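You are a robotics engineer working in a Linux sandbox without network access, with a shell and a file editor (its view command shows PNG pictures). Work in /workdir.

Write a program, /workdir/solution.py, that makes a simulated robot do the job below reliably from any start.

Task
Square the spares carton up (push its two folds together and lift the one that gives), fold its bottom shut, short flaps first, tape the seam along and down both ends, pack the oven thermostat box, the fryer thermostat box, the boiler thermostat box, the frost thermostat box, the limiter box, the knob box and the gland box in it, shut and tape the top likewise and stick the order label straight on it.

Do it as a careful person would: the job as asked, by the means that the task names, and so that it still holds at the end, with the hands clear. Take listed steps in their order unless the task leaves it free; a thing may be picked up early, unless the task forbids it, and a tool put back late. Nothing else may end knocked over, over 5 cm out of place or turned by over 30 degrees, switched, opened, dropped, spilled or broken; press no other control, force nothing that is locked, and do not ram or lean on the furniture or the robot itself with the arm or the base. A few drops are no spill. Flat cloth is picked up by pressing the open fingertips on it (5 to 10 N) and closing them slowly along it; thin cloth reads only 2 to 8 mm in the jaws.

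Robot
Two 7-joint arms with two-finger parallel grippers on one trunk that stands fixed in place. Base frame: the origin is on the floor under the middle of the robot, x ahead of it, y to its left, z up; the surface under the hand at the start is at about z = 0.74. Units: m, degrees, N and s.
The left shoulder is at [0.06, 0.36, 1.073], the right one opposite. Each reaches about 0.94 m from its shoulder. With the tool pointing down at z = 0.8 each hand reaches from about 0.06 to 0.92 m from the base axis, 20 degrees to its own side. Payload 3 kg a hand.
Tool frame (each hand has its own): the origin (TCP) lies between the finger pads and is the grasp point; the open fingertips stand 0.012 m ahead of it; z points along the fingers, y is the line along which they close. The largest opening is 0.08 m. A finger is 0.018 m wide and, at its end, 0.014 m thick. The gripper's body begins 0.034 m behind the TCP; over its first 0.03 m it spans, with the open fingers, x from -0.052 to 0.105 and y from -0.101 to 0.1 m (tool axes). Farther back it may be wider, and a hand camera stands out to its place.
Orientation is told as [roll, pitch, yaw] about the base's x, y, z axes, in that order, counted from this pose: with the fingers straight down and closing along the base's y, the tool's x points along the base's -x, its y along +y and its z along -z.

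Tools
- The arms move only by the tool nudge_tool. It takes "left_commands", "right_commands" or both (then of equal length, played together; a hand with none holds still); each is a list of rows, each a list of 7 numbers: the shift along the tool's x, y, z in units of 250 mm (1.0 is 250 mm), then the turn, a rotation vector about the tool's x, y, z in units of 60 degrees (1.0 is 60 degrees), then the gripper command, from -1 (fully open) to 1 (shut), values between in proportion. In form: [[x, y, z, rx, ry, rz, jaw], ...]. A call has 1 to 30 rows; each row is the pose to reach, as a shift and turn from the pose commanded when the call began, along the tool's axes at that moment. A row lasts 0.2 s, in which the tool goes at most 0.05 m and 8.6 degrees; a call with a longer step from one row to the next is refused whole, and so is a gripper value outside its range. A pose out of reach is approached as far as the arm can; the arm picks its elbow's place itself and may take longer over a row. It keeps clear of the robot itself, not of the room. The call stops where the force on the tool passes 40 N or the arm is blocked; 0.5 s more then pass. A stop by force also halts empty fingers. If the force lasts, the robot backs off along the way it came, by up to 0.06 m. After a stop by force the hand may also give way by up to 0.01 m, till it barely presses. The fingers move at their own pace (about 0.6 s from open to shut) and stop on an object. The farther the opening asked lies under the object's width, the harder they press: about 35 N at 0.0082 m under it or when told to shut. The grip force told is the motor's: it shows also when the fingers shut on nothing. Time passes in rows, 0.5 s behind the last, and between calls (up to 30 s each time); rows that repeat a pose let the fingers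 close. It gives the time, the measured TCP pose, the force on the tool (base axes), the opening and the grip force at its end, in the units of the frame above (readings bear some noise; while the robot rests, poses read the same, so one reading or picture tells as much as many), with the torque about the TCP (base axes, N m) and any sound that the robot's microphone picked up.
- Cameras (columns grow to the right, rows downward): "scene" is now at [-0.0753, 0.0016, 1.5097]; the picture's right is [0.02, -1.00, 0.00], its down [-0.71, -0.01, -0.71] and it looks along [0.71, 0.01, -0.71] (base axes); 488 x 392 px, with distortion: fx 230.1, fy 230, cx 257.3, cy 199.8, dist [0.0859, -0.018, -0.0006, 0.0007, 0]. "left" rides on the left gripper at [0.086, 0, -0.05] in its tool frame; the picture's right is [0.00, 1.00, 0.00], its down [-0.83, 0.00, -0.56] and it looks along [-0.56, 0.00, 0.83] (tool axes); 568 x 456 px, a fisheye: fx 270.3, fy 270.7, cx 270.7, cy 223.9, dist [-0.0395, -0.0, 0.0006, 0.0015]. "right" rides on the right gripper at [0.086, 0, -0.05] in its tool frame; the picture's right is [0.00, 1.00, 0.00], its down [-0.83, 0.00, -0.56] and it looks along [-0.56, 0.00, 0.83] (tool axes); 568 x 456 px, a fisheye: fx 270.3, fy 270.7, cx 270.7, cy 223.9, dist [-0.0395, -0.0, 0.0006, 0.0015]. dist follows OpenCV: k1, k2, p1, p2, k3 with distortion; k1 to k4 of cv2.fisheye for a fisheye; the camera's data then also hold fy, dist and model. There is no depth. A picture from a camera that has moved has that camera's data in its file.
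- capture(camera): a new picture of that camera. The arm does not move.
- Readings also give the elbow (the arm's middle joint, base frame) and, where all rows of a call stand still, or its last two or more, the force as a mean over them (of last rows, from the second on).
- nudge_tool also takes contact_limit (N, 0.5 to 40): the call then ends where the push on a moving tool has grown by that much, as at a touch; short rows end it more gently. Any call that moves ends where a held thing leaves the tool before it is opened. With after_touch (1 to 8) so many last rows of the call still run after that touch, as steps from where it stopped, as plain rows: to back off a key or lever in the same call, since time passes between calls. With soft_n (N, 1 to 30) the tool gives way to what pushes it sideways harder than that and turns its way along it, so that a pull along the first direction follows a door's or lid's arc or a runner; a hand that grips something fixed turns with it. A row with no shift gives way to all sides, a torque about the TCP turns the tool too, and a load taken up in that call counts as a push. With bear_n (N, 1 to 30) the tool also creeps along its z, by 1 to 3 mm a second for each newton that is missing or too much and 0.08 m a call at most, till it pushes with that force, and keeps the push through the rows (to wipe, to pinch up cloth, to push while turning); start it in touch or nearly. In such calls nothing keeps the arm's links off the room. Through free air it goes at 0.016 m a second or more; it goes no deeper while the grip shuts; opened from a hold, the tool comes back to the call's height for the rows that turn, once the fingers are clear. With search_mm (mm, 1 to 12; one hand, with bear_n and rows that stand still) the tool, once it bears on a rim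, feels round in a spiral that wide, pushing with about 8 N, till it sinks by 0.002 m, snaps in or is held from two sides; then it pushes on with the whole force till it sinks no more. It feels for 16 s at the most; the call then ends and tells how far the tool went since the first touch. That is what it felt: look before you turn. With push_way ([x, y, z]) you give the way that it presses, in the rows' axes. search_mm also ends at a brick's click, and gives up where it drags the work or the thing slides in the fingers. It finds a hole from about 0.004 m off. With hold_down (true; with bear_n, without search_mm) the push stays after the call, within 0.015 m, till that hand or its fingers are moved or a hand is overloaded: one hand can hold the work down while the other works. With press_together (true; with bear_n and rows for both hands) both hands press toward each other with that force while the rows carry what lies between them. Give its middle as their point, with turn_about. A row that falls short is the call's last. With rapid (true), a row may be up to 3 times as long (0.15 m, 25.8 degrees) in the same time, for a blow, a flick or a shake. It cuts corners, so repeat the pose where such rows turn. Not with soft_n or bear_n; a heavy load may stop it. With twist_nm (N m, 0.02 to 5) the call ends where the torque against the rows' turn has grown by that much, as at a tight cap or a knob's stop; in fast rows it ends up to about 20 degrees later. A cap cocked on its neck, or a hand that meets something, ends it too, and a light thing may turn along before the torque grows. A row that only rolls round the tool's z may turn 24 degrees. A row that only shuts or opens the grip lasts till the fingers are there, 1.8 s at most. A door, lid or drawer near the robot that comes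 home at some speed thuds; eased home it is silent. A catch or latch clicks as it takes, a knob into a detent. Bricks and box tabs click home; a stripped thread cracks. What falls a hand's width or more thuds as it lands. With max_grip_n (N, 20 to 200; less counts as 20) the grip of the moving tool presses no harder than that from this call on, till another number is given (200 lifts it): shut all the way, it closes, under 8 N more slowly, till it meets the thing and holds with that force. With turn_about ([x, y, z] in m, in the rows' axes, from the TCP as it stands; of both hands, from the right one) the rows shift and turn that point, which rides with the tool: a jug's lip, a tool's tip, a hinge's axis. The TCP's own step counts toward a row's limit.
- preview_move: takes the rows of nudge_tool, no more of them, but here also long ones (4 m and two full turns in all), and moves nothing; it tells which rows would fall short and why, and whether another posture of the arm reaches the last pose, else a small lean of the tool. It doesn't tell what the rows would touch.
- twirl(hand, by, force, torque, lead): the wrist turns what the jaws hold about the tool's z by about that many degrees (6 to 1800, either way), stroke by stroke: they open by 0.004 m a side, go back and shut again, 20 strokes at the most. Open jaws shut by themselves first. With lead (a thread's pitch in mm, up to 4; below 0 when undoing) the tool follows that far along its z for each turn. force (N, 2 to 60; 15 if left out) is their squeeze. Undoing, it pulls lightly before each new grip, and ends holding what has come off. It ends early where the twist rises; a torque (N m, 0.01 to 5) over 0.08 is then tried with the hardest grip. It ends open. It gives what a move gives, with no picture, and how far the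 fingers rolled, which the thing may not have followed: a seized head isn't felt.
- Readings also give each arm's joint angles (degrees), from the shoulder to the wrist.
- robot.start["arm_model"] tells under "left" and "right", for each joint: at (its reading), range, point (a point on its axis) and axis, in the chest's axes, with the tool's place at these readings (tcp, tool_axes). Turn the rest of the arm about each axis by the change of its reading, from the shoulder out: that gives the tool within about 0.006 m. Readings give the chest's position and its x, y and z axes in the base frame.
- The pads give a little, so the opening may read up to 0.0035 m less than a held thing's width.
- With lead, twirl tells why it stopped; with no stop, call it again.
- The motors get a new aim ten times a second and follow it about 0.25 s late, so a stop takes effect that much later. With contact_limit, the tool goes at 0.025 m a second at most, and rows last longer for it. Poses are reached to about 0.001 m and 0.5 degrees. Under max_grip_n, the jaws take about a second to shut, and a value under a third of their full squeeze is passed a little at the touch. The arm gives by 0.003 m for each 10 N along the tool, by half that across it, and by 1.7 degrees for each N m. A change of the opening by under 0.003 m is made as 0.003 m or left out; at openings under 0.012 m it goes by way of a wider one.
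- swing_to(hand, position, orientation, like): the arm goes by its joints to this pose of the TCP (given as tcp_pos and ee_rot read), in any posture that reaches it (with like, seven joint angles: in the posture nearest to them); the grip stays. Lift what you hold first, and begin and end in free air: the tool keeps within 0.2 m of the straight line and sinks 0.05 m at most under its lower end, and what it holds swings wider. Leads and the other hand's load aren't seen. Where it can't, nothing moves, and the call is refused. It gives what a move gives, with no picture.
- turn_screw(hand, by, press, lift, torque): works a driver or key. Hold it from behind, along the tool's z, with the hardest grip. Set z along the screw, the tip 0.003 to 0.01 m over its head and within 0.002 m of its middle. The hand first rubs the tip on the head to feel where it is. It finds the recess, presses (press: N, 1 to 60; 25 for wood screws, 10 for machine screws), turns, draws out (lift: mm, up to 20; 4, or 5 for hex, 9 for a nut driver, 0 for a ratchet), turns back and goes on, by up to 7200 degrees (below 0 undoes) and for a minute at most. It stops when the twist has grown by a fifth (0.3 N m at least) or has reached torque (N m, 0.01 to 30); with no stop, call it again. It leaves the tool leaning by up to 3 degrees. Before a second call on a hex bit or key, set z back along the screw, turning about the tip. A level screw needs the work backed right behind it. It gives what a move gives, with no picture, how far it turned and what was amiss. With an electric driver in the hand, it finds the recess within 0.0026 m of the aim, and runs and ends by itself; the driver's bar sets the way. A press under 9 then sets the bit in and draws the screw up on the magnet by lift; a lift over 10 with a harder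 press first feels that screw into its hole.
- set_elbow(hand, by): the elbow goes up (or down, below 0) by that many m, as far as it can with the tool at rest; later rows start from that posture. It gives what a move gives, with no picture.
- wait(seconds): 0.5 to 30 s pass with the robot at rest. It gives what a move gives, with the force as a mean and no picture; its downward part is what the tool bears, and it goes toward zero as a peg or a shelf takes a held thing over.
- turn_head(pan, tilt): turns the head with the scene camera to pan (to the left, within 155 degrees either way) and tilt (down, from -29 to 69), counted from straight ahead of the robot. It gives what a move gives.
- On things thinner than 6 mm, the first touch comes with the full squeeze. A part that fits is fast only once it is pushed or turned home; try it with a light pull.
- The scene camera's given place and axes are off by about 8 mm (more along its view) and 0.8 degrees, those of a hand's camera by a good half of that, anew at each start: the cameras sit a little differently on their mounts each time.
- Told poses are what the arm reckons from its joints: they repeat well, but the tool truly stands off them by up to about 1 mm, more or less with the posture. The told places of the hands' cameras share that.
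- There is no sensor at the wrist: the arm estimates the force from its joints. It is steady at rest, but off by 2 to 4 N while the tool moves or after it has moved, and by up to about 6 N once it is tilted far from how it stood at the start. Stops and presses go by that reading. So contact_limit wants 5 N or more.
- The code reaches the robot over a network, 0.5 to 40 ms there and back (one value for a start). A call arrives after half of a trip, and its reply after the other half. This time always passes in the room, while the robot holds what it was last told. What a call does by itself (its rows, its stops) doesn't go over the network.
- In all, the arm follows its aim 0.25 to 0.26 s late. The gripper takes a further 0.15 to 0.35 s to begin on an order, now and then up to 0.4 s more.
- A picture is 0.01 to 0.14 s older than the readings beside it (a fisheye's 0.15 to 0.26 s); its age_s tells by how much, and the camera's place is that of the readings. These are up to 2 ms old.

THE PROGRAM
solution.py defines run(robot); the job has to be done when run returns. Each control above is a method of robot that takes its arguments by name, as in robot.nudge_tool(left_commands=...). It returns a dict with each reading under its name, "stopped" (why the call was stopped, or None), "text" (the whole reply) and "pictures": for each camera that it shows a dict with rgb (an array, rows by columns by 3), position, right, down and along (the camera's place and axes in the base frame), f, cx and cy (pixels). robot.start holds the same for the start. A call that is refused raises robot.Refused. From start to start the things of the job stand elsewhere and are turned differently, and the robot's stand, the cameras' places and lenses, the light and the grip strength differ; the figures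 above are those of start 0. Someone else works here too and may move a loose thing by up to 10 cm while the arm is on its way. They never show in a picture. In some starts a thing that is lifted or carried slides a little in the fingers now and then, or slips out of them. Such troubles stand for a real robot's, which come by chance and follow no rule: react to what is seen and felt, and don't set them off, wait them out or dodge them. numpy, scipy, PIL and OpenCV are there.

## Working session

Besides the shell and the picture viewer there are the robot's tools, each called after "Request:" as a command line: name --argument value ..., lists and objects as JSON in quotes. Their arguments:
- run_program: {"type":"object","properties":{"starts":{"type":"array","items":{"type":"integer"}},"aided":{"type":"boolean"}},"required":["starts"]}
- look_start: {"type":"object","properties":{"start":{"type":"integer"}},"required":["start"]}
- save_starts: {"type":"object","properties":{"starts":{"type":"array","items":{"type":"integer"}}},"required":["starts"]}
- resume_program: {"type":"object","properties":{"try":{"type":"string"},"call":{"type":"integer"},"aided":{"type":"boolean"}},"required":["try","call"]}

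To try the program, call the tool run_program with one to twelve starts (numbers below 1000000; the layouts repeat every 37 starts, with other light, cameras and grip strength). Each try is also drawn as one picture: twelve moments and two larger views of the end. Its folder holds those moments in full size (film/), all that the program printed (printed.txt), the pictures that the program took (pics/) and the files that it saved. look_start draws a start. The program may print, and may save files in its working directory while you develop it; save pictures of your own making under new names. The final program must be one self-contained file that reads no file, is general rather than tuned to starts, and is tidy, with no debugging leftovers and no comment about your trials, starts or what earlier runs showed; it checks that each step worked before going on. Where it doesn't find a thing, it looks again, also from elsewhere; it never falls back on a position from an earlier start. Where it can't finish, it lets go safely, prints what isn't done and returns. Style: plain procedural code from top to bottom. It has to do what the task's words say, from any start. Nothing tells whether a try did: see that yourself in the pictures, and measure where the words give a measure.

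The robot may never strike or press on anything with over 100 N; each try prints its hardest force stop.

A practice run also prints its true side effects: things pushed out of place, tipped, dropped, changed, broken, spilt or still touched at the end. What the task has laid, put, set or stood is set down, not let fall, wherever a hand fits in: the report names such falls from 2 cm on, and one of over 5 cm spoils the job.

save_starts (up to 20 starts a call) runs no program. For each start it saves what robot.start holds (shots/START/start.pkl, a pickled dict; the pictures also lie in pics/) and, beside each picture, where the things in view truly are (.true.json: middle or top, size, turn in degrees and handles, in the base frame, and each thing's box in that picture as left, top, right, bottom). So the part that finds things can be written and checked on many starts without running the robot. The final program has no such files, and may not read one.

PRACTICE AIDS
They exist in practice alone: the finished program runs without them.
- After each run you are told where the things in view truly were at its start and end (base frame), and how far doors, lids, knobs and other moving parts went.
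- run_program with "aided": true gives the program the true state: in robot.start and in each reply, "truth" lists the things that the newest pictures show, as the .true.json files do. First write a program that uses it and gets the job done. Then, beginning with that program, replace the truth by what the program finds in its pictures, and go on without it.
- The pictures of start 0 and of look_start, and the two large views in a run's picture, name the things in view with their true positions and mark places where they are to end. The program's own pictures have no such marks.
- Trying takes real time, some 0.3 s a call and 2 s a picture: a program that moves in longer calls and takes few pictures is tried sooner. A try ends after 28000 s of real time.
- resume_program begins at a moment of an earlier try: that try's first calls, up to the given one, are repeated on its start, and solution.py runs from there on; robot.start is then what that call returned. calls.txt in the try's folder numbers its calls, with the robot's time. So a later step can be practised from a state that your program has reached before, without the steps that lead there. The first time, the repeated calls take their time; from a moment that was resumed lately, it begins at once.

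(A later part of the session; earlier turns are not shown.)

```bash
cd /workdir; sed -n 561,1130p solution.py
```

```text
    along, inn = way(seen[2]), way(near(seen[2] + 90 + seen[3], 180 * far, 180))

    def flap(v):
        out, face = inn * sin(v[0]) + Z * cos(v[0]), Z * sin(v[0]) - inn * cos(v[0])
        end = at(seen, S.top - CARD) - WIDE * inn + A(0 * out, FLAP * out, FLAP * out + CARD * face, CARD * face)
        corners = np.vstack([end + side * (LONG - 0.003) * along for side in (-1, 1)])
        return [Prism('card', corners, [(0, 1), (2, 3), (4, 5), (6, 7), (1, 5), (2, 6)])]

    def merit(found):
        rim = np.linspace(*(A(0.06, 0.47, 0.47, 0) @ flap(found.values)[0].corners.reshape(2, 4, 3)), 20)[None, 1:-1]
        return found.share + np.mean([sample(mask(view, 'card'), project(view, rim)) for view in views])

    return max((fit(views, flap, [angle], A(10), 0.008, 0.008) for angle in range(-15, 65, 6)), key=merit).values[0]


def short_flaps_down(views):
    """Whether each side view has an edge where its short flap ends when it lies level."""
    steps = []
    for view in views:
        inn = inward(view.camera, way(S.yaw))
        strip = np.linspace(-0.015, 0.015, 9)[:, None, None] * np.cross(Z, inn) + np.arange(-0.03, 0.02, 0.002)[:, None] * inn
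        colours = np.log(sample(view.rgb, project(view, at(S.centre, S.top - 0.002) + (FLAP - LONG) * inn + strip)) + 0.04)
        steps.append(np.median(np.abs(colours[:, 6:] - colours[:, :-6]).max(axis=(1, 2))))
    return min(steps) > 0.4


def is_taped(views, start, end):
    """Whether a line on the carton, from its upper middle along and up, is of a deeper colour than the card on both sides."""
    line = np.linspace(start, end, 23) @ A(way(near(S.yaw, 0, 180)), Z)
    points = at(S.centre, S.top) + line + A(-0.055, -0.01, 0.01, 0.055)[:, None, None] * way(S.yaw + 90)
    depths = [sample(view.hsv[..., 1], project(view, points)) for view in views]
    covered = np.any([depth[1:3].min(0) > np.median(depth[::3]) + 0.08 for depth in depths], axis=0)
    return covered.mean() > 0.85


def seam_is_taped():
    return is_taped(find_carton()[0], (-0.11, 0), (0.11, 0))


def end_is_taped(end):
    """Whether the tape runs down the far (1) or the near (-1) end wall."""
    views = look_down('left', S.centre + A(0.15 * end, 0.1, 0), -90 - 75 * end, S.top + 0.08)
    return is_taped(views, (end * (LONG + CARD), -0.012), (end * (LONG + CARD), -0.04))


def box_model(name, size, depth=1.0):
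    """A box's outline down to a share of its height, for its sides may be too dark to show its colour."""
    return lambda v: [Prism(BOXES[name][0], block(v, v[2], A(1, 1, depth) * size, TABLE + (1 - depth) * size[2]), None)]


def in_the_open(view, place):
    """Whether what is seen at this place stands out on the dark table, and is no part of the carton or of the tape gun."""
    gun = Block(S.gun[0] + rot(Z, S.gun[1]) @ A(0.042, 0.017, 0), S.gun[1], (0.307, 0.125, 0.058))
    carton, p = packing_carton() if S.top else flat_block(), at(place, TABLE + 0.03)
    rings = p + A(0.018, 0.06)[:, None, None] * np.array([way(angle) for angle in range(0, 360, 30)])
    inner, outer = np.median(sample(view.hsv[..., 2], project(view, rings)), axis=1)
    return inner > outer and clearance(np.linspace(p, view.lens['position'], 40), [gun, carton]) > 0.002


def box_in(views, name, area):
    """The box that fits the views best within an area, lying on whichever face, and how well it does."""
    colour, a, b, c = BOXES[name]
    best, last = (0, None), S.boxes.get(name)
    places = patches(views, colour, TABLE + 0.035, 0.06, area, 8, () if colour in PAINTS else PAINTS)
    places = [place for place in places if in_the_open(views[0], place)][:3]
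    plain = ([(*last.centre[:2], last.yaw)] if last else []) + [(*place[:2], yaw) for place in places for yaw in range(0, 180, 30)]
    shaken = [(*(place + 0.015 * way(aside))[:2], yaw) for place in places[:2] for aside in range(0, 360, 90) for yaw in range(15, 180, 30)]
    for starts, (size, doubt), depth in product((plain, shaken), (((a, b, c), 0), ((c, b, a), 0.15), ((c, a, b), 0.15)), (1, 0.01)):
        if best[0] < (0.93 if starts is plain else 0.8) - doubt:
            found = best_fit(views, box_model(name, size, depth), starts, A(0.02, 0.02, 40), 0.014, 0.93)
            if found.share - doubt > best[0] and in_the_open(views[0], found.values):
                best = found.share - doubt, Block(at(found.values, 0), found.values[2], size)
    return best


def find_boxes(names, least=0.5):
    """Look down on the left part of the table, from one place after another, until these boxes have been seen well."""
    best = dict.fromkeys(names, (least, None))
    for tried, (x, y, yaw) in enumerate(((0.6, 0.32, 0), (0.72, 0.3, -60), (0.55, 0.16, 0), (0.62, 0.5, -100))):
        unsure = [name for name in names if best[name][0] < (0.82 if tried < 2 else 0.62) or not best[name][1]]
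        views = look_down('left', A(x, y, 0), yaw) if unsure else []
        for name in unsure:
            best[name] = max(best[name], box_in(views, name, (0.44, 0.97, -0.2, 0.64)), key=lambda found: found[0])
    for name, (_, box) in best.items():
        need(box, f'the {name} box is not to be seen')
        S.boxes[name] = box


def lying_gun(v):
    """The red hub and handle of the tape gun, for the place of its grip and its turn."""
    hub, handle = (at(v, 0) + rot(Z, v[2]) @ offset for offset in (at(HUB, 0.794), -0.045 * X))
    ring = hub + 0.037 * np.array([way(angle) for angle in range(0, 360, 15)])
    return [Prism('red', np.vstack([ring - 0.003 * Z, ring]), None),
            Prism('red', block(handle, v[2], A(0.13, 0.021, 0.022), 0.76), [(1, 2), (2, 3), (3, 0), (5, 6), (6, 7), (7, 4)])]


def gun_in(views):
    """The place of the gun's grip and its turn, or None."""
    hubs = patches(views, 'red', 0.794, 0.08, (0.44, 0.97, -0.62, 0))
    starts = [(*(hub - 0.082 * way(yaw + 19))[:2], yaw) for hub in hubs for yaw in (0, 12, -12, 24, -24, 36, -36, 48, -48)]
    found = best_fit(views, lying_gun, starts, A(0.02, 0.02, 15), 0.015, 0.95, 0.006)
    if found.share > 0.8:
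        return at(found.values, 0), found.values[2]


def handle_in(views):
    """The middle of the gun's handle and the way from there to its roll, whichever side it lies on, or None."""
    def handle(v):
        corners = block(0 * X, 0, A(0.125, 0.027 + v[5], 0.027 - v[5]), v[5] / 2 - 0.0135)
        return [Prism('red', v[:3] + corners @ (rot(Z, v[3]) @ rot(Y, v[4])).T, None)]

    def roll_seen(yaw):
        points = grid(around(found.values[:3] + 0.12 * way(yaw), 0.06), 0.78, 0.005)
        shown = sample(np.maximum(mask(views[0], 'red'), mask(views[0], 'orange')), project(views[0], points))
        return shown.mean() * (clearance(points.mean((0, 1))[None], [shut_carton()]) > 0)

    tries = product(patches(views, 'red', 0.775, 0.08, (0.42, 1.0, -0.65, 0.15)), (0, -0.03, 0.03), range(0, 180, 20))
    starts = [(*at(p + d * way(yaw), 0.775), yaw, 0, 0) for p, d, yaw in tries]
    found = best_fit(views, handle, starts, A(0.03, 0.03, 0.01, 30, 10, 0.004), 0.02, 0.93, 0.008)
    if found.share > 0.65:
        return found.values[:3], near(max(found.values[3] + A(0, 180), key=roll_seen), 0)


def slide_in_jaws(views):
    """How far the held gun has slid along its handle."""
    p, R = pose('right')

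    def handle(v):
        return [Prism('red', p + block(A(0.053 + v[0], v[1]), 0, A(0.113, 0.021, 0.025), -0.013) @ BRACE @ R.T, None)]

    found = best_fit(views, handle, [(slide, 0) for slide in (0, -0.03, -0.06)], A(0.02, 0.005), enough=0.7)
    need(found.share > 0.42, 'the tape gun does not sit well in the jaws')
    return found.values[0]


def label_in(views, z=LABEL_Z, area=(0.45, 0.9, -0.7, -0.22), raised=0.0):
    """The middle of the label and the way its long side runs, or None. Its near end may be raised."""
    def sheet(v):
        return [Prism('white', block(v, v[2], A(0.114 - raised / 8, 0.076, 0.0002), z) + raised * np.outer([0, 0, 1, 1] * 2, Z), None)]

    tries = product(patches(views, 'white', z, 0.09, area), (0, 25, -25, 50, -50, 75, -75), (0, -0.02, 0.02))
    found = best_fit(views, sheet, [(*(p + d * way(heading))[:2], heading) for p, heading, d in tries], A(0.02, 0.02, 30), 0.02, 0.95)
    if found.share > (0.65 if raised else 0.75) and in_sight(views[0], project(views[0], sheet(found.values)[0].corners)).all():
        return at(found.values, 0), near(found.values[2], 0, 180)


def around(p, reach):
    return np.repeat(p[:2], 2) + reach * A(-1, 1, -1, 1)


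def find_on_right(what, thing_in, views):
    """Find a thing in these views, or else by looking down on the right part of the table from other places."""
    found = thing_in(views)
    for x, y, yaw in ((0.6, -0.36, 0), (0.68, -0.25, -30), (0.55, -0.5, 20)):
        found = found or thing_in(look_down('right', A(x, y, 0), yaw))
    need(found, f'the {what} is not to be seen')
    return found


def table_corner(views):
    """The table's front left corner, from the pale rim that runs round its top."""
    def rim(across, offsets, along, stretch):
        points = TABLE * Z + offsets[:, None, None] * across + stretch[:, None] * along
        votes = 0
        for view in views:
            uv = project(view, points)
            bright, seen = sample(mask(view, 'white'), uv), in_sight(view, uv)
            ridge = bright - np.maximum(np.roll(bright, 4, 0), np.roll(bright, -4, 0))
            votes = votes + (np.clip(ridge, 0, 0.5) * seen).sum(1)
        return offsets[4 + votes[4:-4].argmax()]

    return A(rim(X, np.arange(0.34, 0.6, 0.005), Y, np.arange(-0.4, 0.45, 0.01)),
             rim(Y, np.arange(0.42, 0.8, 0.005), X, np.arange(0.52, 0.9, 0.01)), 0)


# ---------------------------------------------------------------- the carton

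def clasp(axis, most):
    """Close both hands in along the axis until they press firmly on what is between them."""
    for _ in range(int(most / 0.002)):
        if sum(lag(hand) @ inward(hand, axis) for hand in SIDE) > 0.008:
            return True
        both(lambda hand: shifted(hand, 0.002 * inward(hand, axis)), hold=1)
    return False


def carry(legs, step=0.012, turn=4):
    """Move both hands as one body; a leg is the place of their middle and their turn from now."""
    middle = (S.aim['left'][0] + S.aim['right'][0]) / 2
    both(lambda hand: [(p + T @ (S.aim[hand][0] - middle), T @ S.aim[hand][1]) for p, T in legs], step=step, turn=turn)


def half_span(opened):
    """Half the distance between the two folds of a tube that is opened by this angle."""
    return np.sqrt(LONG ** 2 + WIDE ** 2 + 2 * LONG * WIDE * cos(opened))


def square_up():
    """Push the folds together, lift the right one, open the tube to its stop and stand it bottom up."""
    yaw, spot, u = S.flat[2], S.spot, way(S.flat[2])
    middle = at(S.flat, 0) - 0.018 * np.cross(Z, u)
    corner = at(middle, TABLE + CARD + 0.0005) + (LONG - WIDE) * u

    def edge(hand, point, lean):
        return touching(point, leaning(SIDE[hand] * u, lean) @ rot(Z, 180), -0.009)

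    def lying(opened, rocked, push, leans, up=0.0):
        folds = {'left': corner + 2 * LONG * (Z * sin(rocked) - u * cos(rocked)),
                 'right': corner + 2 * WIDE * (u * cos(opened - rocked) + Z * sin(opened - rocked)) - 0.002 * Z}
        squeeze = push * unit(folds['right'] - folds['left'])
        return {hand: edge(hand, folds[hand] + SIDE[hand] * squeeze + up * Z, lean) for hand, lean in zip(SIDE, leans)}

    def hanging(opened, leans):
        height = TABLE + 0.02 + 2 * LONG * WIDE * sin(opened) / half_span(opened)
        return {hand: edge(hand, at(middle, height) - SIDE[hand] * half_span(opened) * u, lean) for hand, lean in zip(SIDE, leans)}

    def at_folds(push, up):
        return lying(2, 0, push, (9, 6.5), up).get

    def through(*stages, step=0.008):
        both(lambda hand: [stage[hand] for stage in stages], step=step, turn=4, hold=1)
        return sum(lag(hand) @ inward(hand, u) for hand in SIDE)

    both(at_folds(-0.015, 0.12), jaw=0.03)
    for hand in SIDE:
        settle(hand)
    both(at_folds(-0.015, 0.07), step=0.02, hold=1)
    seen = fit(look('left', 'right'), flat_carton, S.flat, A(0.01, 0.01, 3), 0.01)
    need(seen.share > 0.27 and np.linalg.norm(seen.values[:2] - S.flat[:2]) < 0.012, 'the carton is not where it was')
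    both(at_folds(-0.008, 0.015), step=0.02)
    both(at_folds(-0.008, 0), step=0.004, hold=1)
    strain = through(lying(2, 0, 0.004, (9, 6.5)), step=0.003)
    need(strain > 0.0015, 'the fingertips missed the folds')
    through(lying(6.5, 0, 0.004, (9, 6.5)), lying(6.5, 0, 0.008, (9, 6.5)), lying(8, 0, 0.011, (9, 7)), step=0.002)
    strain = through(lying(13, 0, 0.009, (9, 9)), lying(20, 0, 0.007, (9, 11)), lying(32, 2, 0.004, (11, 11)), step=0.005)
    if strain > 0.015:
        through(lying(20, 0, -0.001, (9, 11)), lying(2, 0, 0.001, (9, 6.5)))
        raise Trouble('the fold did not give')
    need(strain > 0.002, 'a fingertip slid off its fold')
    through(lying(40, 10, 0.003, (15, 11)), lying(50, 17, 0.002, (22, 15)), hanging(62, (30, 22)))
    elbows_up()
    through(hanging(76, (38, 30)), hanging(90, (45, 38)))
    elbows_up()
    through(hanging(105, (52, 46)), hanging(120, (58, 53)), hanging(135, (64, 60)))
    elbows_up()
    need(clasp(u, 0.02), 'the carton did not open between the hands')
    held, aloft = (S.aim['left'][0] + S.aim['right'][0]) / 2, at(spot, 0.98) - 0.02 * X
    carry([(at(held, 0.95), np.eye(3)), (aloft, rot(Z, -90 - yaw))])
    carry([(aloft, rot(Y, roll)) for roll in (30, 60, 90)])
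    rolled = dict(S.aim)
    tips = {hand: p + R @ A(-0.009, 0, 0.012) for hand, (p, R) in rolled.items()}
    squeeze = half_span(135) - (tips['left'] - tips['right'])[1] / 2

    def standing(hand, opened, seam, z, push):
        fold = LONG * way(seam) - WIDE * way(seam + opened - 180)
        R = rot(Z, (seam - 45) * (0.8 if hand == 'left' else -0.2)) @ rolled[hand][1]
        return touching(at(spot, z) + SIDE[hand] * (fold - push * unit(fold)), R, -0.009)

    both(lambda hand: [standing(hand, 135, seam, z, squeeze) for seam, z in ((45, 0.96), (56, 0.94), (68, 0.92))], step=0.01, turn=4)
    both(lambda hand: standing(hand, 135, 68, 0.897, squeeze), step=0.005)
    both(lambda hand: [standing(hand, opened, seam, 0.897, 0) for opened, seam in ((125, 75), (112, 84), (100, 90), (75, 90))], step=0.008)
    both(lambda hand: standing(hand, 65, 90, 0.897, -0.03), step=0.012)


def on_flap(hinge, inn, angle, radius):
    """A point on the outer face of a flap that is folded in by angle."""
    return hinge + radius * (inn * sin(angle) + Z * cos(angle)) + CARD * (Z * sin(angle) - inn * cos(angle))


def crease_shorts():
    """Fold both short flaps in with spread fingertips, which also squares the loose tube."""
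    def fingers(hand, angle, back=0.0):
        inn = inward(hand, way(S.yaw))
        hinge = at(S.centre, S.top - 0.0065) - (LONG + back) * inn
        return touching(on_flap(hinge, inn, angle, 0.03), leaning(inn, 72), -0.009)

    both(lambda hand: fingers(hand, 0, 0.06), jaw=0.06)
< truncated lines 278-279 >
...70), fingers(hand, 35), fingers(hand, 35, 0.06)], step=0.012)


def crease_long(far, start):
    """One finger of each hand holds a short flap down while the other draws a long flap over it and presses it flat."""
    across = np.cross(inward('right', way(S.yaw)), Z) * (-1 if far else 1)

    def fingers(hand, deep, angle, roll, width, up=0.0, back=0.0):
        inn = inward(hand, way(S.yaw))
        R = rot(np.cross(Z, across), roll) @ leaning(inn, 72)
        hinge = at(S.centre, S.top - 0.0065 + up) - (LONG + back) * inn + (deep - WIDE) * across
        return touching(on_flap(hinge, inn, angle, 0.028), R, -0.009, -np.sign(R[2, 1]) * (width / 2 + 0.014))

    def curl(hands, keys, counts):
        rows = np.vstack([np.linspace(a, b, count + 1)[1:] for a, b, count in zip(keys, keys[1:], counts)])
        widths = np.r_[rows[1:, 3], rows[-1, 3]]  # the jaws follow later than the arm
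        play({hand: [fingers(hand, *row) for row in rows] for hand in hands}, dict.fromkeys(hands, widths))

    before, held = (0.058, start, 17, 0.08, 0, 0.06), (0.069, 108, 17, 0.08, -0.005, 0)
    pinched, slid_out, flat = (0.069, 96, 64, 0.016, -0.005, 0), (0.122, 108, 25, 0.052, 0, 0), (0.122, 100, 2, 0.052, 0, 0)
    sliding = (0.073, 84, 60, 0.022, 0, 0), (0.093, 84, 44, 0.031, 0, 0), (0.122, 84, 25, 0.052, 0, 0)
    both(lambda hand: fingers(hand, *before), jaw=0.08)
    curl(SIDE, [before, (0.058, start, 17, 0.08, 0, 0), (0.069, 88, 17, 0.08, 0, 0), held, held], (7, 3 + (88 - start) // 10, 4, 1))
    curl(SIDE, [held, (0.069, 101, 56, 0.072, -0.005, 0), pinched], (9, 21))
    for hand in SIDE:
        curl([hand], [pinched, *sliding, slid_out], (3, 3, 5, 3))
    curl(SIDE, [slid_out, flat, flat], (6, 1))
    curl(SIDE, [flat, (0.105, 90, 2, 0.052, 0.075, 0), (0.105, 90, 2, 0.052, 0.075, 0.07)], (7, 4))


def turn_left(to):
    """Two fingertips push the walls near opposite corners until the carton stands straight again, on this place."""
    askew = near(S.yaw, 25, 90)
    deep, broad = (WIDE, LONG) if abs(sin(S.yaw - askew)) > 0.7 else (LONG, WIDE)

    def finger(hand, share, gap=0.0, back=0.0):
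        arm = rot(Z, askew + share * (90 - askew)) @ A(deep + CARD + gap, broad - 0.014 + back, 0)
        point = at(S.centre + share * (to - S.centre) + SIDE[hand] * arm, S.top - 0.012)
        return touching(point, leaning(inward(hand, way(90 + min(askew, 20) * (1 - share))), 68), 0.009, 0.014)

    both(lambda hand: finger(hand, 0, 0.012, 0.07), jaw=0, hold=2, options={'max_grip_n': 200})
    both(lambda hand: finger(hand, 0, 0.012))
    both(lambda hand: [finger(hand, share) for share in np.linspace(0, 1, 19)], step=0.012, hold=1)
    both(lambda hand: finger(hand, 1, 0.06), step=0.02)
    S.centre, S.yaw = to, S.yaw - askew + 90


def hold_shut():
    """The left hand closes down on both long flaps, near the robot's end."""
    centre, top, along = S.centre, S.top, way(near(S.yaw, 0, 180))
    R = upright(azimuth(along))

    def tent(angle):
        return at(centre - 0.095 * along, top + 0.0095 + 0.072 * cos(angle) + CARD * sin(angle)), R

    angles = np.arange(45, 97, 3)
    gaps = np.minimum(0.08, 2 * (WIDE - 0.072 * sin(np.minimum(angles + 3, 90)) + CARD * cos(np.minimum(angles + 3, 90))))
    here, turned = S.aim['left']
    go(left=[(at(here, max(here[2], top + 0.14)), turned), (tent(0)[0] + 0.04 * Z, R)], jaws={'left': 0.08})
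    settle('left')
    go(left=tent(42), step=0.012)
    play({'left': [tent(angle) for angle in angles]}, {'left': gaps})
    need(lag('left')[2] > -0.008, 'the flaps did not go down')


def palm(hand, middle, across, turned, half):
    """The pose of open fingertips against a side wall; turned by 180 degrees the camera is on top."""
    inn, dip = inward(hand, across), -12 * cos(turned)
    return middle - (half + 0.012 * cos(dip) + 0.009 * abs(sin(dip))) * inn, rot(across, turned - 180) @ leaning(inn, 90 - dip)


def take_between(z, turned):
    """Press the side walls between both hands at this height; gives the direction across them and half their distance."""
    line, wall = way(near(S.yaw, 90, 90)), (LONG if abs(sin(S.yaw)) > 0.7 else WIDE) + CARD
    both(lambda hand: [palm(hand, at(S.centre, 1.0), line, angle, wall + 0.14) for angle in (180, (180 + turned) / 2, turned)], jaw=0.07)
    descent = (0.1, 0.012 + turned / 4000), (0, 0.012)
    both(lambda hand: [palm(hand, at(S.centre, z + up), line, turned, wall + gap) for up, gap in descent], step=0.02)
    both(lambda hand: palm(hand, at(S.centre, z), line, turned, wall - 0.002), step=0.004, hold=1)
    need(clasp(line, 0.012), 'the carton was not between the hands')
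    return line, (S.aim['left'][0] - S.aim['right'][0]) @ line / 2 - 0.012 * cos(12) - 0.009 * sin(12) - 0.002


def release_at_spot(z, half):
    both(lambda hand: palm(hand, at(S.spot, z), Y, 180, half + 0.016), step=0.004)
    both(lambda hand: palm(hand, at(S.spot, z + 0.06), Y, 180, half + 0.06), step=0.02)
    S.centre, S.yaw = S.spot, 90 * round(S.yaw / 90)


def slide_back():
    """Slide the carton between both hands to the working spot and set it straight."""
    z = S.top - 0.034
    _, half = take_between(z, 180)
    both(lambda hand: palm(hand, at(S.spot, z), Y, 180, half + 0.002), step=0.008, turn=3, hold=1)
    release_at_spot(z, half)


def flip():
    """Lift the carton by its long walls and turn it over."""
    line, half = take_between(0.86, 0)
    lift = (S.centre, 0.86, line), (S.centre, 0.96, line), (S.spot, 0.96, Y)
    both(lambda hand: [palm(hand, at(p, z), across, 0, half) for p, z, across in lift], step=0.012)
    both(lambda hand: [palm(hand, at(S.spot, 0.96), Y, turned, half) for turned in range(5, 181, 5)], step=0.012, hold=1)
    both(lambda hand: palm(hand, at(S.spot, 0.826), Y, 180, half), step=0.012)
    both(lambda hand: palm(hand, at(S.spot, 0.811), Y, 180, half), step=0.004, hold=1)
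    S.top = TOP_UP
    release_at_spot(0.811, half)


def splay():
    """Bend both long top flaps outward, so that they lead the hand in."""
    def fingers(hand, out, z):
        inn = inward(hand, way(S.yaw + 90))
        return at(S.centre - out * inn, z), upright(azimuth(inn))

    both(lambda hand: [fingers(hand, 0.2, 1.0), fingers(hand, 0.064, 0.98), fingers(hand, 0.064, 0.917)], jaw=0.06)
    both(lambda hand: fingers(hand, WIDE + 0.023, 0.917), step=0.006, hold=1)
    both(lambda hand: [fingers(hand, 0.075, 0.917), fingers(hand, 0.075, 0.98), fingers(hand, 0.2, 1.0)], step=0.02)


def bring_to(seam):
    """Have the carton stand on the working spot with its seam along this azimuth; gives the last look at it."""
    for _ in range(6):
        views, seen = find_carton()
        askew, off, crosswise = abs(near(S.yaw, 0, 90)), np.linalg.norm(S.centre - S.spot), abs(near(S.yaw - seam, 0, 180)) > 45
        if askew > 20:
            turn_left(S.centre)
        elif crosswise and off < 0.05:
            turn_left(S.spot)
        elif askew > 6 or off > 0.025:
            slide_back()
        else:
            return views, seen
    raise Trouble('the carton does not stay on the working spot')


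# ---------------------------------------------------------------- the boxes

BITE, HOVER = 0.005, 0.09  # depth of a grip; distance of the last look
# Places in the carton: the row, the hand's tilt (to reach toward the left end), and how far along it goes in and sets down.
SLOTS = (1, 30, 0.033, 0.047), (-1, 30, 0.033, 0.047), (1, 0, 0, -0.017), (-1, 0, 0, -0.017)
Grasp = namedtuple('Grasp', 'hand turn lean skew spare offset')


def hand_points(width):
    """Points on the outside of a hand, in its tool frame."""
    fingers = [(x, side * (width / 2 + y), z) for x in (-0.009, 0.009) for side in (-1, 1)
               for y, z in ((0, 0.012), (0.014, 0.012), (0.015, -0.01), (0.022, -0.03))]
    body = [(side * x, y, z) for side in (-1, 1) for x, z in ((0.022, -0.034), (0.032, -0.1)) for y in np.linspace(-0.1, 0.1, 9)]
    fittings = [(x, y, z) for x in (-0.052, 0.07, 0.108) for y in (-0.02, 0.02) for z in (-0.046, -0.088)]
    wrist = [(0.055 * cos(a), 0.055 * sin(a), z) for a in range(0, 360, 45) for z in (-0.12, -0.2)]
    return np.array(fingers + body + fittings + wrist)


def clearance(points, blocks):
    """The least gap between these points and the table or the blocks."""
    gaps = [points[:, 2].min() - TABLE]
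    for centre, yaw, size in blocks:
        local = np.abs((points - at(centre, TABLE)) @ rot(Z, yaw))
        gaps.append((local - A(0.5, 0.5, 1) * size).max(axis=1).min())
    return min(gaps)


def span(box, grasp):
    """How wide a box is between the jaws."""
    return box.size[0 if grasp.turn % 180 else 1] / cos(grasp.skew) + 0.018 * abs(sin(grasp.skew))


def grasp_pose(box, grasp):
    """The pose and the opening with which the hand comes to a box."""
    yaw = box.yaw + grasp.turn + grasp.skew
    R = rot(way(yaw - 90), grasp.lean) @ upright(yaw)
    depth = 0.01 if grasp.lean else BITE
    return at(box.centre, TABLE + box.size[2] - depth) - grasp.offset * way(yaw), R, min(0.08, span(box, grasp) + grasp.spare)


def can_grasp(box, grasp, blocks):
    p, R, width = grasp_pose(box, grasp)
    side = SIDE[grasp.hand]
    arm = p - at(SHOULDER[grasp.hand], 1.073)
    if not -228 < side * split(grasp.hand, R)[1] < 95 or np.linalg.norm(arm - 0.22 * R[:, 2]) > 0.84 or np.linalg.norm(arm) > 0.945:
        return False
    points = np.vstack([hand_points(width) - back * Z for back in (0, 0.03, 0.06, HOVER)]) @ R.T + p
    farther = p + 0.005 * unit(at(arm, 0))
    return clearance(points, blocks) > grasp.spare / 5 and all(posture(grasp.hand, farther + up * Z, R) is not None for up in (0, 0.1))


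def packing_grasp(box, others):
    """An upright grasp across the narrow side, off its middle by as much as the hand needs in the carton, or None."""
    turns = sorted((-90, 90), key=lambda turn: abs(near(box.yaw + turn, -60) + 60))
    grasps = (Grasp('left', turn, 0, 0, spare, box.size[1] / 2 - 0.023) for spare in (0.018, 0.01) for turn in turns)
    return next((grasp for grasp in grasps if can_grasp(box, grasp, others + [packing_carton()])), None)


def any_grasps(box):
    """Every way to pick a box up, the surest first."""
    hands = [hand for hand in SIDE if hand == 'left' or (box.centre[1] < 0.1 and S.top is None)]
    leans, offsets = (0, 15, -15, 28, -28, 33, -45, 45, -56, 56), (0, 0.011, -0.011, 0.02, -0.02, 0.026, -0.026, 0.033, -0.033)
    grasps = map(Grasp._make, product(hands, (-90, 90, 0, 180), leans, (0, 12, -12, 24, -24), (0.018, 0.008, 0.004), offsets))
    grasps = [g for g in grasps if abs(g.offset) + 0.026 * abs(sin(g.skew)) < box.size[1 if g.turn % 180 else 0] / 2 - 0.0035]
    tight = {g: min(g.spare, 0.08 - span(box, g)) for g in grasps}
    return sorted((g for g in grasps if tight[g] > 0.0035), key=lambda g: (
        abs(g.lean) + 1.5 * abs(g.skew) + 70 * (g.hand == 'right') + 4000 * (0.018 - tight[g]) + 2000 * abs(g.offset)))


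def flat_block(height=0.04):
    return Block(S.flat, S.flat[2], (0.41, 0.275, height))


def packing_carton():
    return Block(S.centre if S.top else S.spot, 0, (2 * WIDE + 0.04, 2 * LONG + 0.02, 0.195))


def beside(name):
    return [box for other, box in S.boxes.items() if other != name]


def plan_move(name, obstacles, barred):
    """A grasp and a free place from which the box can be packed, or None. Barred are discs to stay out of."""
    box, others = S.boxes[name], beside(name)
    table = [A(x, y, 0) for x in np.arange(S.corner[0] + 0.06, 0.82, 0.02) for y in np.arange(S.corner[1] - 0.06, 0.2, -0.02)]

    def room(p):
        return min([0.12] + [np.linalg.norm(p - other.centre) for other in others] + [np.linalg.norm(p - q) - r + 0.12 for q, r in barred])

    places = sorted((p for p in table if room(p) > 0.09), key=lambda p: 0.01 * np.linalg.norm(p - A(0.62, 0.42, 0)) - room(p))
    for grasp in islice((g for g in any_grasps(box) if can_grasp(box, g, others + obstacles)), 6):
        for p, facing in product(places, (-90, -60, -30, 0, -120, -150, 180, 30, 60)):
            moved = Block(p, facing - grasp.turn, box.size)
            if can_grasp(moved, grasp._replace(skew=0), others + obstacles) and packing_grasp(moved, others):
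                return grasp, moved
    return None


def holds_box(hand):
    return S.jaw[hand] == 0 and opening(hand) > 0.024


def pick(name, grasp):
    """Come up to a box, look once more and take it; False if it lies otherwise than was thought."""
    hand, box = grasp.hand, S.boxes[name]
    p, R, width = grasp_pose(box, grasp)
    over(hand, p - HOVER * R[:, 2], R, width)
    go(**{hand: (p - HOVER * R[:, 2], R)}, step=0.03, hold=1)
    share, seen = box_in(look(hand), name, around(box.centre, 0.13))
    need(share > 0.5, f'the {name} box is not where it was')
    seen = S.boxes[name] = seen._replace(yaw=near(seen.yaw, box.yaw, 90 if seen.size[1] - seen.size[0] < 0.003 else 180))
    if np.linalg.norm(seen.centre - box.centre) > 0.01 or abs(seen.yaw - box.yaw) > 10 or not np.allclose(seen.size, box.size, atol=0.003):
        return False
    p, R, width = grasp_pose(seen, grasp)
    go(**{hand: (p - 0.03 * R[:, 2], R)}, step=0.015)
    go(**{hand: (p, R)}, step=0.006, hold=1, options={'contact_limit': 10})
    grip(hand, 0, 2, max_grip_n=20)
    need(-0.009 < opening(hand) - box.size[0 if grasp.turn % 180 else 1] < 0.016, f'the {name} box is not in the jaws')
    shift(hand, 0.06 * Z, step=0.015)
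    return True


def lower(hand, most):
    """Go down until what is held touches."""
    with suppress(Trouble):
        shift(hand, -most * Z, step=0.002, options={'contact_limit': 8})


def set_down(name, grasp, place):
    """Put the held box on the table."""
    hand, (p, R, width) = grasp.hand, grasp_pose(place, grasp._replace(skew=0))
    over(hand, p, R)
    go(**{hand: (p + 0.016 * Z, R)}, step=0.02)
    lower(hand, 0.018)
    grip(hand, width, max_grip_n=200)
    shift(hand, 0.06 * Z, step=0.015)
    S.boxes[name] = place


def stow(name, grasp):
    """Set the held box down on a free place in the carton, else on a pile that leaves it room under the flaps."""
    need(see_carton(look('right', 'scene')) is not None, 'the carton is not where it was')
    width, _, height = S.boxes[name].size
    slot = S.piles.index(0) if 0 in S.piles else min((0, 3, 2, 1), key=lambda slot: max(0.09, S.piles[slot] + height))
    hand, along, (row, tilt, middle, end) = grasp.hand, way(near(S.yaw, 90, 180)), SLOTS[slot]
    across = row * np.cross(along, Z)
    R = rot(np.cross(along, Z), tilt) @ upright(azimuth(across))

    def inside(s, z):
        return at(S.centre + 0.028 * across + s * along, z), R

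    low = TABLE + 2 * CARD + S.piles[slot] + width / 2 * sin(tilt) + (height - BITE) * cos(tilt)
    over(hand, *inside(middle, ABOVE), swivel=40)
    try:
        go(**{hand: [inside(middle, ABOVE), inside(middle, low + 0.06), inside(end, low + 0.014)]}, step=0.02)
    except Trouble:
        if pose(hand)[0][2] > low + 0.03:
```

```bash
cd /workdir; sed -n 1131,1235p solution.py; echo ......; sed -n '/^# -* the label/,/^# -* the job/p' solution.py; sed -n 838,842p solution.py
```

```text
            S.piles[slot] += 0.04 * (holds_box(hand) and pose(hand)[0][2] < low + 0.07)  # something lies there already
            raise
    lower(hand, S.aim[hand][0][2] - low + 0.003)
    grip(hand, width + 0.01, max_grip_n=200)
    del S.boxes[name]
    S.piles[slot] += height
    shift(hand, -0.012 * R[:, 2], step=0.004, jaws={hand: width + (0.024 if tilt else 0.01)})
    shift(hand, -0.018 * R[:, 2], step=0.006)
    go(**{hand: [inside(middle, low + 0.06), inside(middle, ABOVE)]}, step=0.03)


def transfer(name, grasp, put, *where):
    """Pick a box up and put it somewhere. After a mishap it is put back if it is still held, and else looked for."""
    hand = grasp.hand
    if hand == 'right':
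        park()
    try:
        if pick(name, grasp):
            put(name, grasp, *where)
    except Trouble as trouble:
        print(f'The {name} box: {trouble}')
        if holds_box(hand):
            go(**{hand: (at(S.aim[hand][0], ABOVE), S.aim[hand][1])}, step=0.02)
            set_down(name, grasp, S.boxes[name])
        elif S.top and clearance(at(pose(hand)[0], 0.85)[None], [packing_carton()]) < 0:
            S.boxes.pop(name, None)
            with suppress(Trouble):  # unless it is seen on the table, it lies in the carton
                find_boxes([name], 0.8)
        else:
            if S.jaw[hand] == 0:
                grip(hand, 0.08, max_grip_n=200)
            shift(hand, 0.02 * Z, step=0.01)
            if hand == 'right':
                park()
            find_boxes([name])
    if hand == 'right':
        park()


def clear_away():
    """Move the boxes that are in the way of the carton or out of an upright hand's reach."""
    obstacles, barred = [flat_block(0.016)], [(S.spot, 0.265), (at(S.flat, 0) - 0.205 * way(S.flat[2]), 0.09)]

    def in_the_way(box):
        return any(np.linalg.norm(box.centre - q) < r - 0.02 for q, r in barred)

    for _ in range(5):
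        for name in sorted(S.boxes, key=lambda name: np.linalg.norm(S.boxes[name].centre - S.spot)):
            box = S.boxes[name]
            if in_the_way(box) or not packing_grasp(box, []):
                plan = plan_move(name, obstacles, barred)
                if plan:
                    transfer(name, plan[0], set_down, plan[1])


def pack(name):
    """Put one box into the carton, if need be by way of another place."""
    for _ in range(8):
        grasp = packing_grasp(S.boxes[name], beside(name))
        if grasp:
            transfer(name, grasp, stow)
        else:
            plan = plan_move(name, [packing_carton()], [(S.centre, 0.265)])
            need(plan, f'the {name} box cannot be reached')
            transfer(name, plan[0], set_down, plan[1])
        if name not in S.boxes:
            return
    raise Trouble(f'the {name} box could not be picked up')


# ---------------------------------------------------------------- the tape gun

ROLLER, ROLLER_R = A(-0.182, -0.035, 0), 0.0125  # the roller's middle, from the grip, and its radius
BRACE = rot(Y, -19)  # with the hand tilted so, the handle's tail rests under the wrist and the gun cannot tip
TAIL = 0.052  # how far the roller goes down each end of the carton


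def pried():
    """By how many degrees the gun's handle has levered the jaws apart."""
    return max(0, (opening('right') - 0.022) / 0.00033)


def holds_gun():
    return S.armed and 0.017 < opening('right') < 0.034


def gun_grip(z):
    return at(S.gun[0], z), upright(S.gun[1]) @ BRACE


def feeder():
    """The label feeder, and the label that stands out from it."""
    middle, heading = S.label
    return [Block(middle + 0.026 * way(heading), heading, (0.118, 0.12, 0.076)), Block(middle, heading, (0.114, 0.076, 0.076))]


def shut_carton():
    return Block(S.centre, S.yaw, (2 * (LONG + CARD), 2 * (WIDE + CARD), S.top + 0.06 - TABLE))


def handle_grasp(middle, yaw):
    """A pose in which the right hand gets at the handle of the fallen gun."""
    blocks = feeder() + [shut_carton(), Block(middle + 0.15 * way(yaw), yaw, (0.15, 0.1, 0.11))]
    for roll, along, (twist, lean) in product((0, 20, -20, 35, -35), (0.03, 0, -0.03), ((0, -19), (180, 25), (180, 45), (0, 10), (0, 35))):
        p, R = at(middle + along * way(yaw), max(middle[2], 0.77)), rot(way(yaw), roll) @ upright(yaw + twist) @ rot(Y, lean)
......
# ---------------------------------------------------------------- the label

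LABEL_GRIP = A(-0.052, -0.030, 0)  # where it is pinched, from its middle


def sideways(heading, dip):
    """Tool axes of a hand that points along heading, dip degrees down, and closes from above and below."""
    z, x = way(heading) * cos(dip) - Z * sin(dip), way(heading + 90)
    return np.column_stack([x, np.cross(z, x), z])


def label_pinch():
    """Where the label is pinched, and at what angle to its length: as nearly across it as the arm reaches."""
    centre, heading = S.label
    p = at(centre, LABEL_Z + 0.005) + rot(Z, heading) @ LABEL_GRIP
    return p, next((angle for angle in (75, 68, 61) if posture('right', p + 0.015 * X, sideways(heading + angle, 33)) is not None), 54)


def take_label():
    """Pinch the corner that stands out from the feeder and peel the label off."""
    _, heading = S.label = find_on_right('label', label_in, look_down('right', *S.label, 0.98))
    p, angle = label_pinch()
    before, R = p - 0.035 * way(heading + 25), sideways(heading + angle, 33)
    go(right=[(at(S.aim['right'][0], 1.02), S.aim['right'][1]), (at(before, 1.0), R)], jaws={'right': 0.03})
    settle('right')
    go(right=(before, R), step=0.03)
    go(right=(p, R), step=0.01, hold=1)
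    grip('right', 0, 3, max_grip_n=20)
    go(right=[(p + 0.035 * Z, R), (p + 0.105 * Z + 0.02 * way(heading), R), (p + 0.145 * Z + 0.02 * way(heading), R)], step=0.005)


def on_flap_middle(x, y, z):
    """A point counted from the middle of the right top flap, x along the seam."""
    return at(S.centre, S.top) + rot(Z, near(S.yaw, 0, 180)) @ A(x, y - WIDE / 2, z)


def lay_label():
    """Lower the label until its far end lies on the right flap; lift and turn it until it is seen to lie straight."""
    _, angle = label_pinch()
    heading = near(S.yaw, 0, 180) - 1.7  # it swings left as it is let go
    target = on_flap_middle(0.003, 0.005 - 0.0004 * (75 - angle), 0)  # the palm has to stay clear of the wall
    p, R = target + 0.022 * Z + rot(Z, heading) @ LABEL_GRIP, sideways(heading + angle - 1, 0)
    go(right=[(at(S.aim['right'][0], 1.0), S.aim['right'][1]), (at(p - 0.12 * R[:, 2], 1.0), R)])
    settle('right')
    go(right=(p + 0.05 * Z, R), step=0.03)
    over('left', on_flap_middle(0.05, 0.03, 0), upright(heading), height=1.06)
    for _ in range(4):
        go(right=[(p + 0.03 * Z, R), (p, R)], step=0.005, hold=2)
        seen = label_in(look('left'), S.top + 0.006, around(target, 0.08), 0.016)
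        need(seen, 'the label is not in the fingers')
        if abs(heading - seen[1]) < 1.5 and np.linalg.norm((target - seen[0])[:2]) < 0.005:
            return
        shift('right', 0.03 * Z, step=0.005)
        turn = rot(Z, heading - seen[1])
        p, R = at(target + turn @ (p - seen[0]), p[2]), turn @ R
    go(right=[(p + 0.03 * Z, R), (p, R)], step=0.005, hold=2)


def let_label_go():
    """Hold the label's far half down with two fingertips and draw the other hand off it."""
    (p, R), heading = S.aim['right'], near(S.yaw, 0, 180)
    P = leaning(way(heading - 90), 25)

    def thumb(z):
        return touching(on_flap_middle(0.03, 0.013, z), P, -0.009)

    go(left=[(on_flap_middle(0.03, 0.1, 0.2), S.aim['left'][1]), thumb(0.1)], jaws={'left': 0.025})
    settle('left')
    go(left=thumb(0.02), step=0.02)
    go(left=thumb(-0.003), step=0.005, hold=1)
    grip('right', 0.013)
    go(right=(p + 0.006 * Z, R), jaws={'right': 0.02}, hold=3)
    go(right=(p + 0.008 * Z - 0.036 * R[:, 2], R), step=0.004)
    go(right=[(p + up * Z - back * R[:, 2], R) for up, back in ((0.04, 0.06), (0.14, 0.16))], step=0.03)
    shift('left', 0.03 * Z, step=0.01)


def label_on_carton():
    find_carton()
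    return label_in(look_down('left', S.centre - 0.04 * X, 0, 1.05), S.top, around(S.centre, 0.1))


def press_label(centre, heading):
    """Press the label on along its middle and then along its sides; wiping would drag the carton."""
    def spot(x, z):
        return at(centre + x * way(heading), S.top + z), upright(heading)

    go(left=spot(0.046, 0.04), jaws={'left': 0})
    for width, direction in ((0, -1), (0.04, 1)):
        dabs = product(direction * np.linspace(-0.044, 0.044, 5), (0.02, 0.016, 0.012, 0.009, 0.009, 0.02, 0.02))
        go(left=[spot(*dab) for dab in dabs], jaws={'left': width}, step=0.024)


# ---------------------------------------------------------------- the job, step by step
    both(lambda hand: [fingers(hand, angle) for angle in (0, 20, 40, 60, 80, 105)], step=0.006, hold=1)
    both(lambda hand: [fingers(hand, 70), fingers(hand, 35), fingers(hand, 35, 0.06)], step=0.012)


def crease_long(far, start):
```

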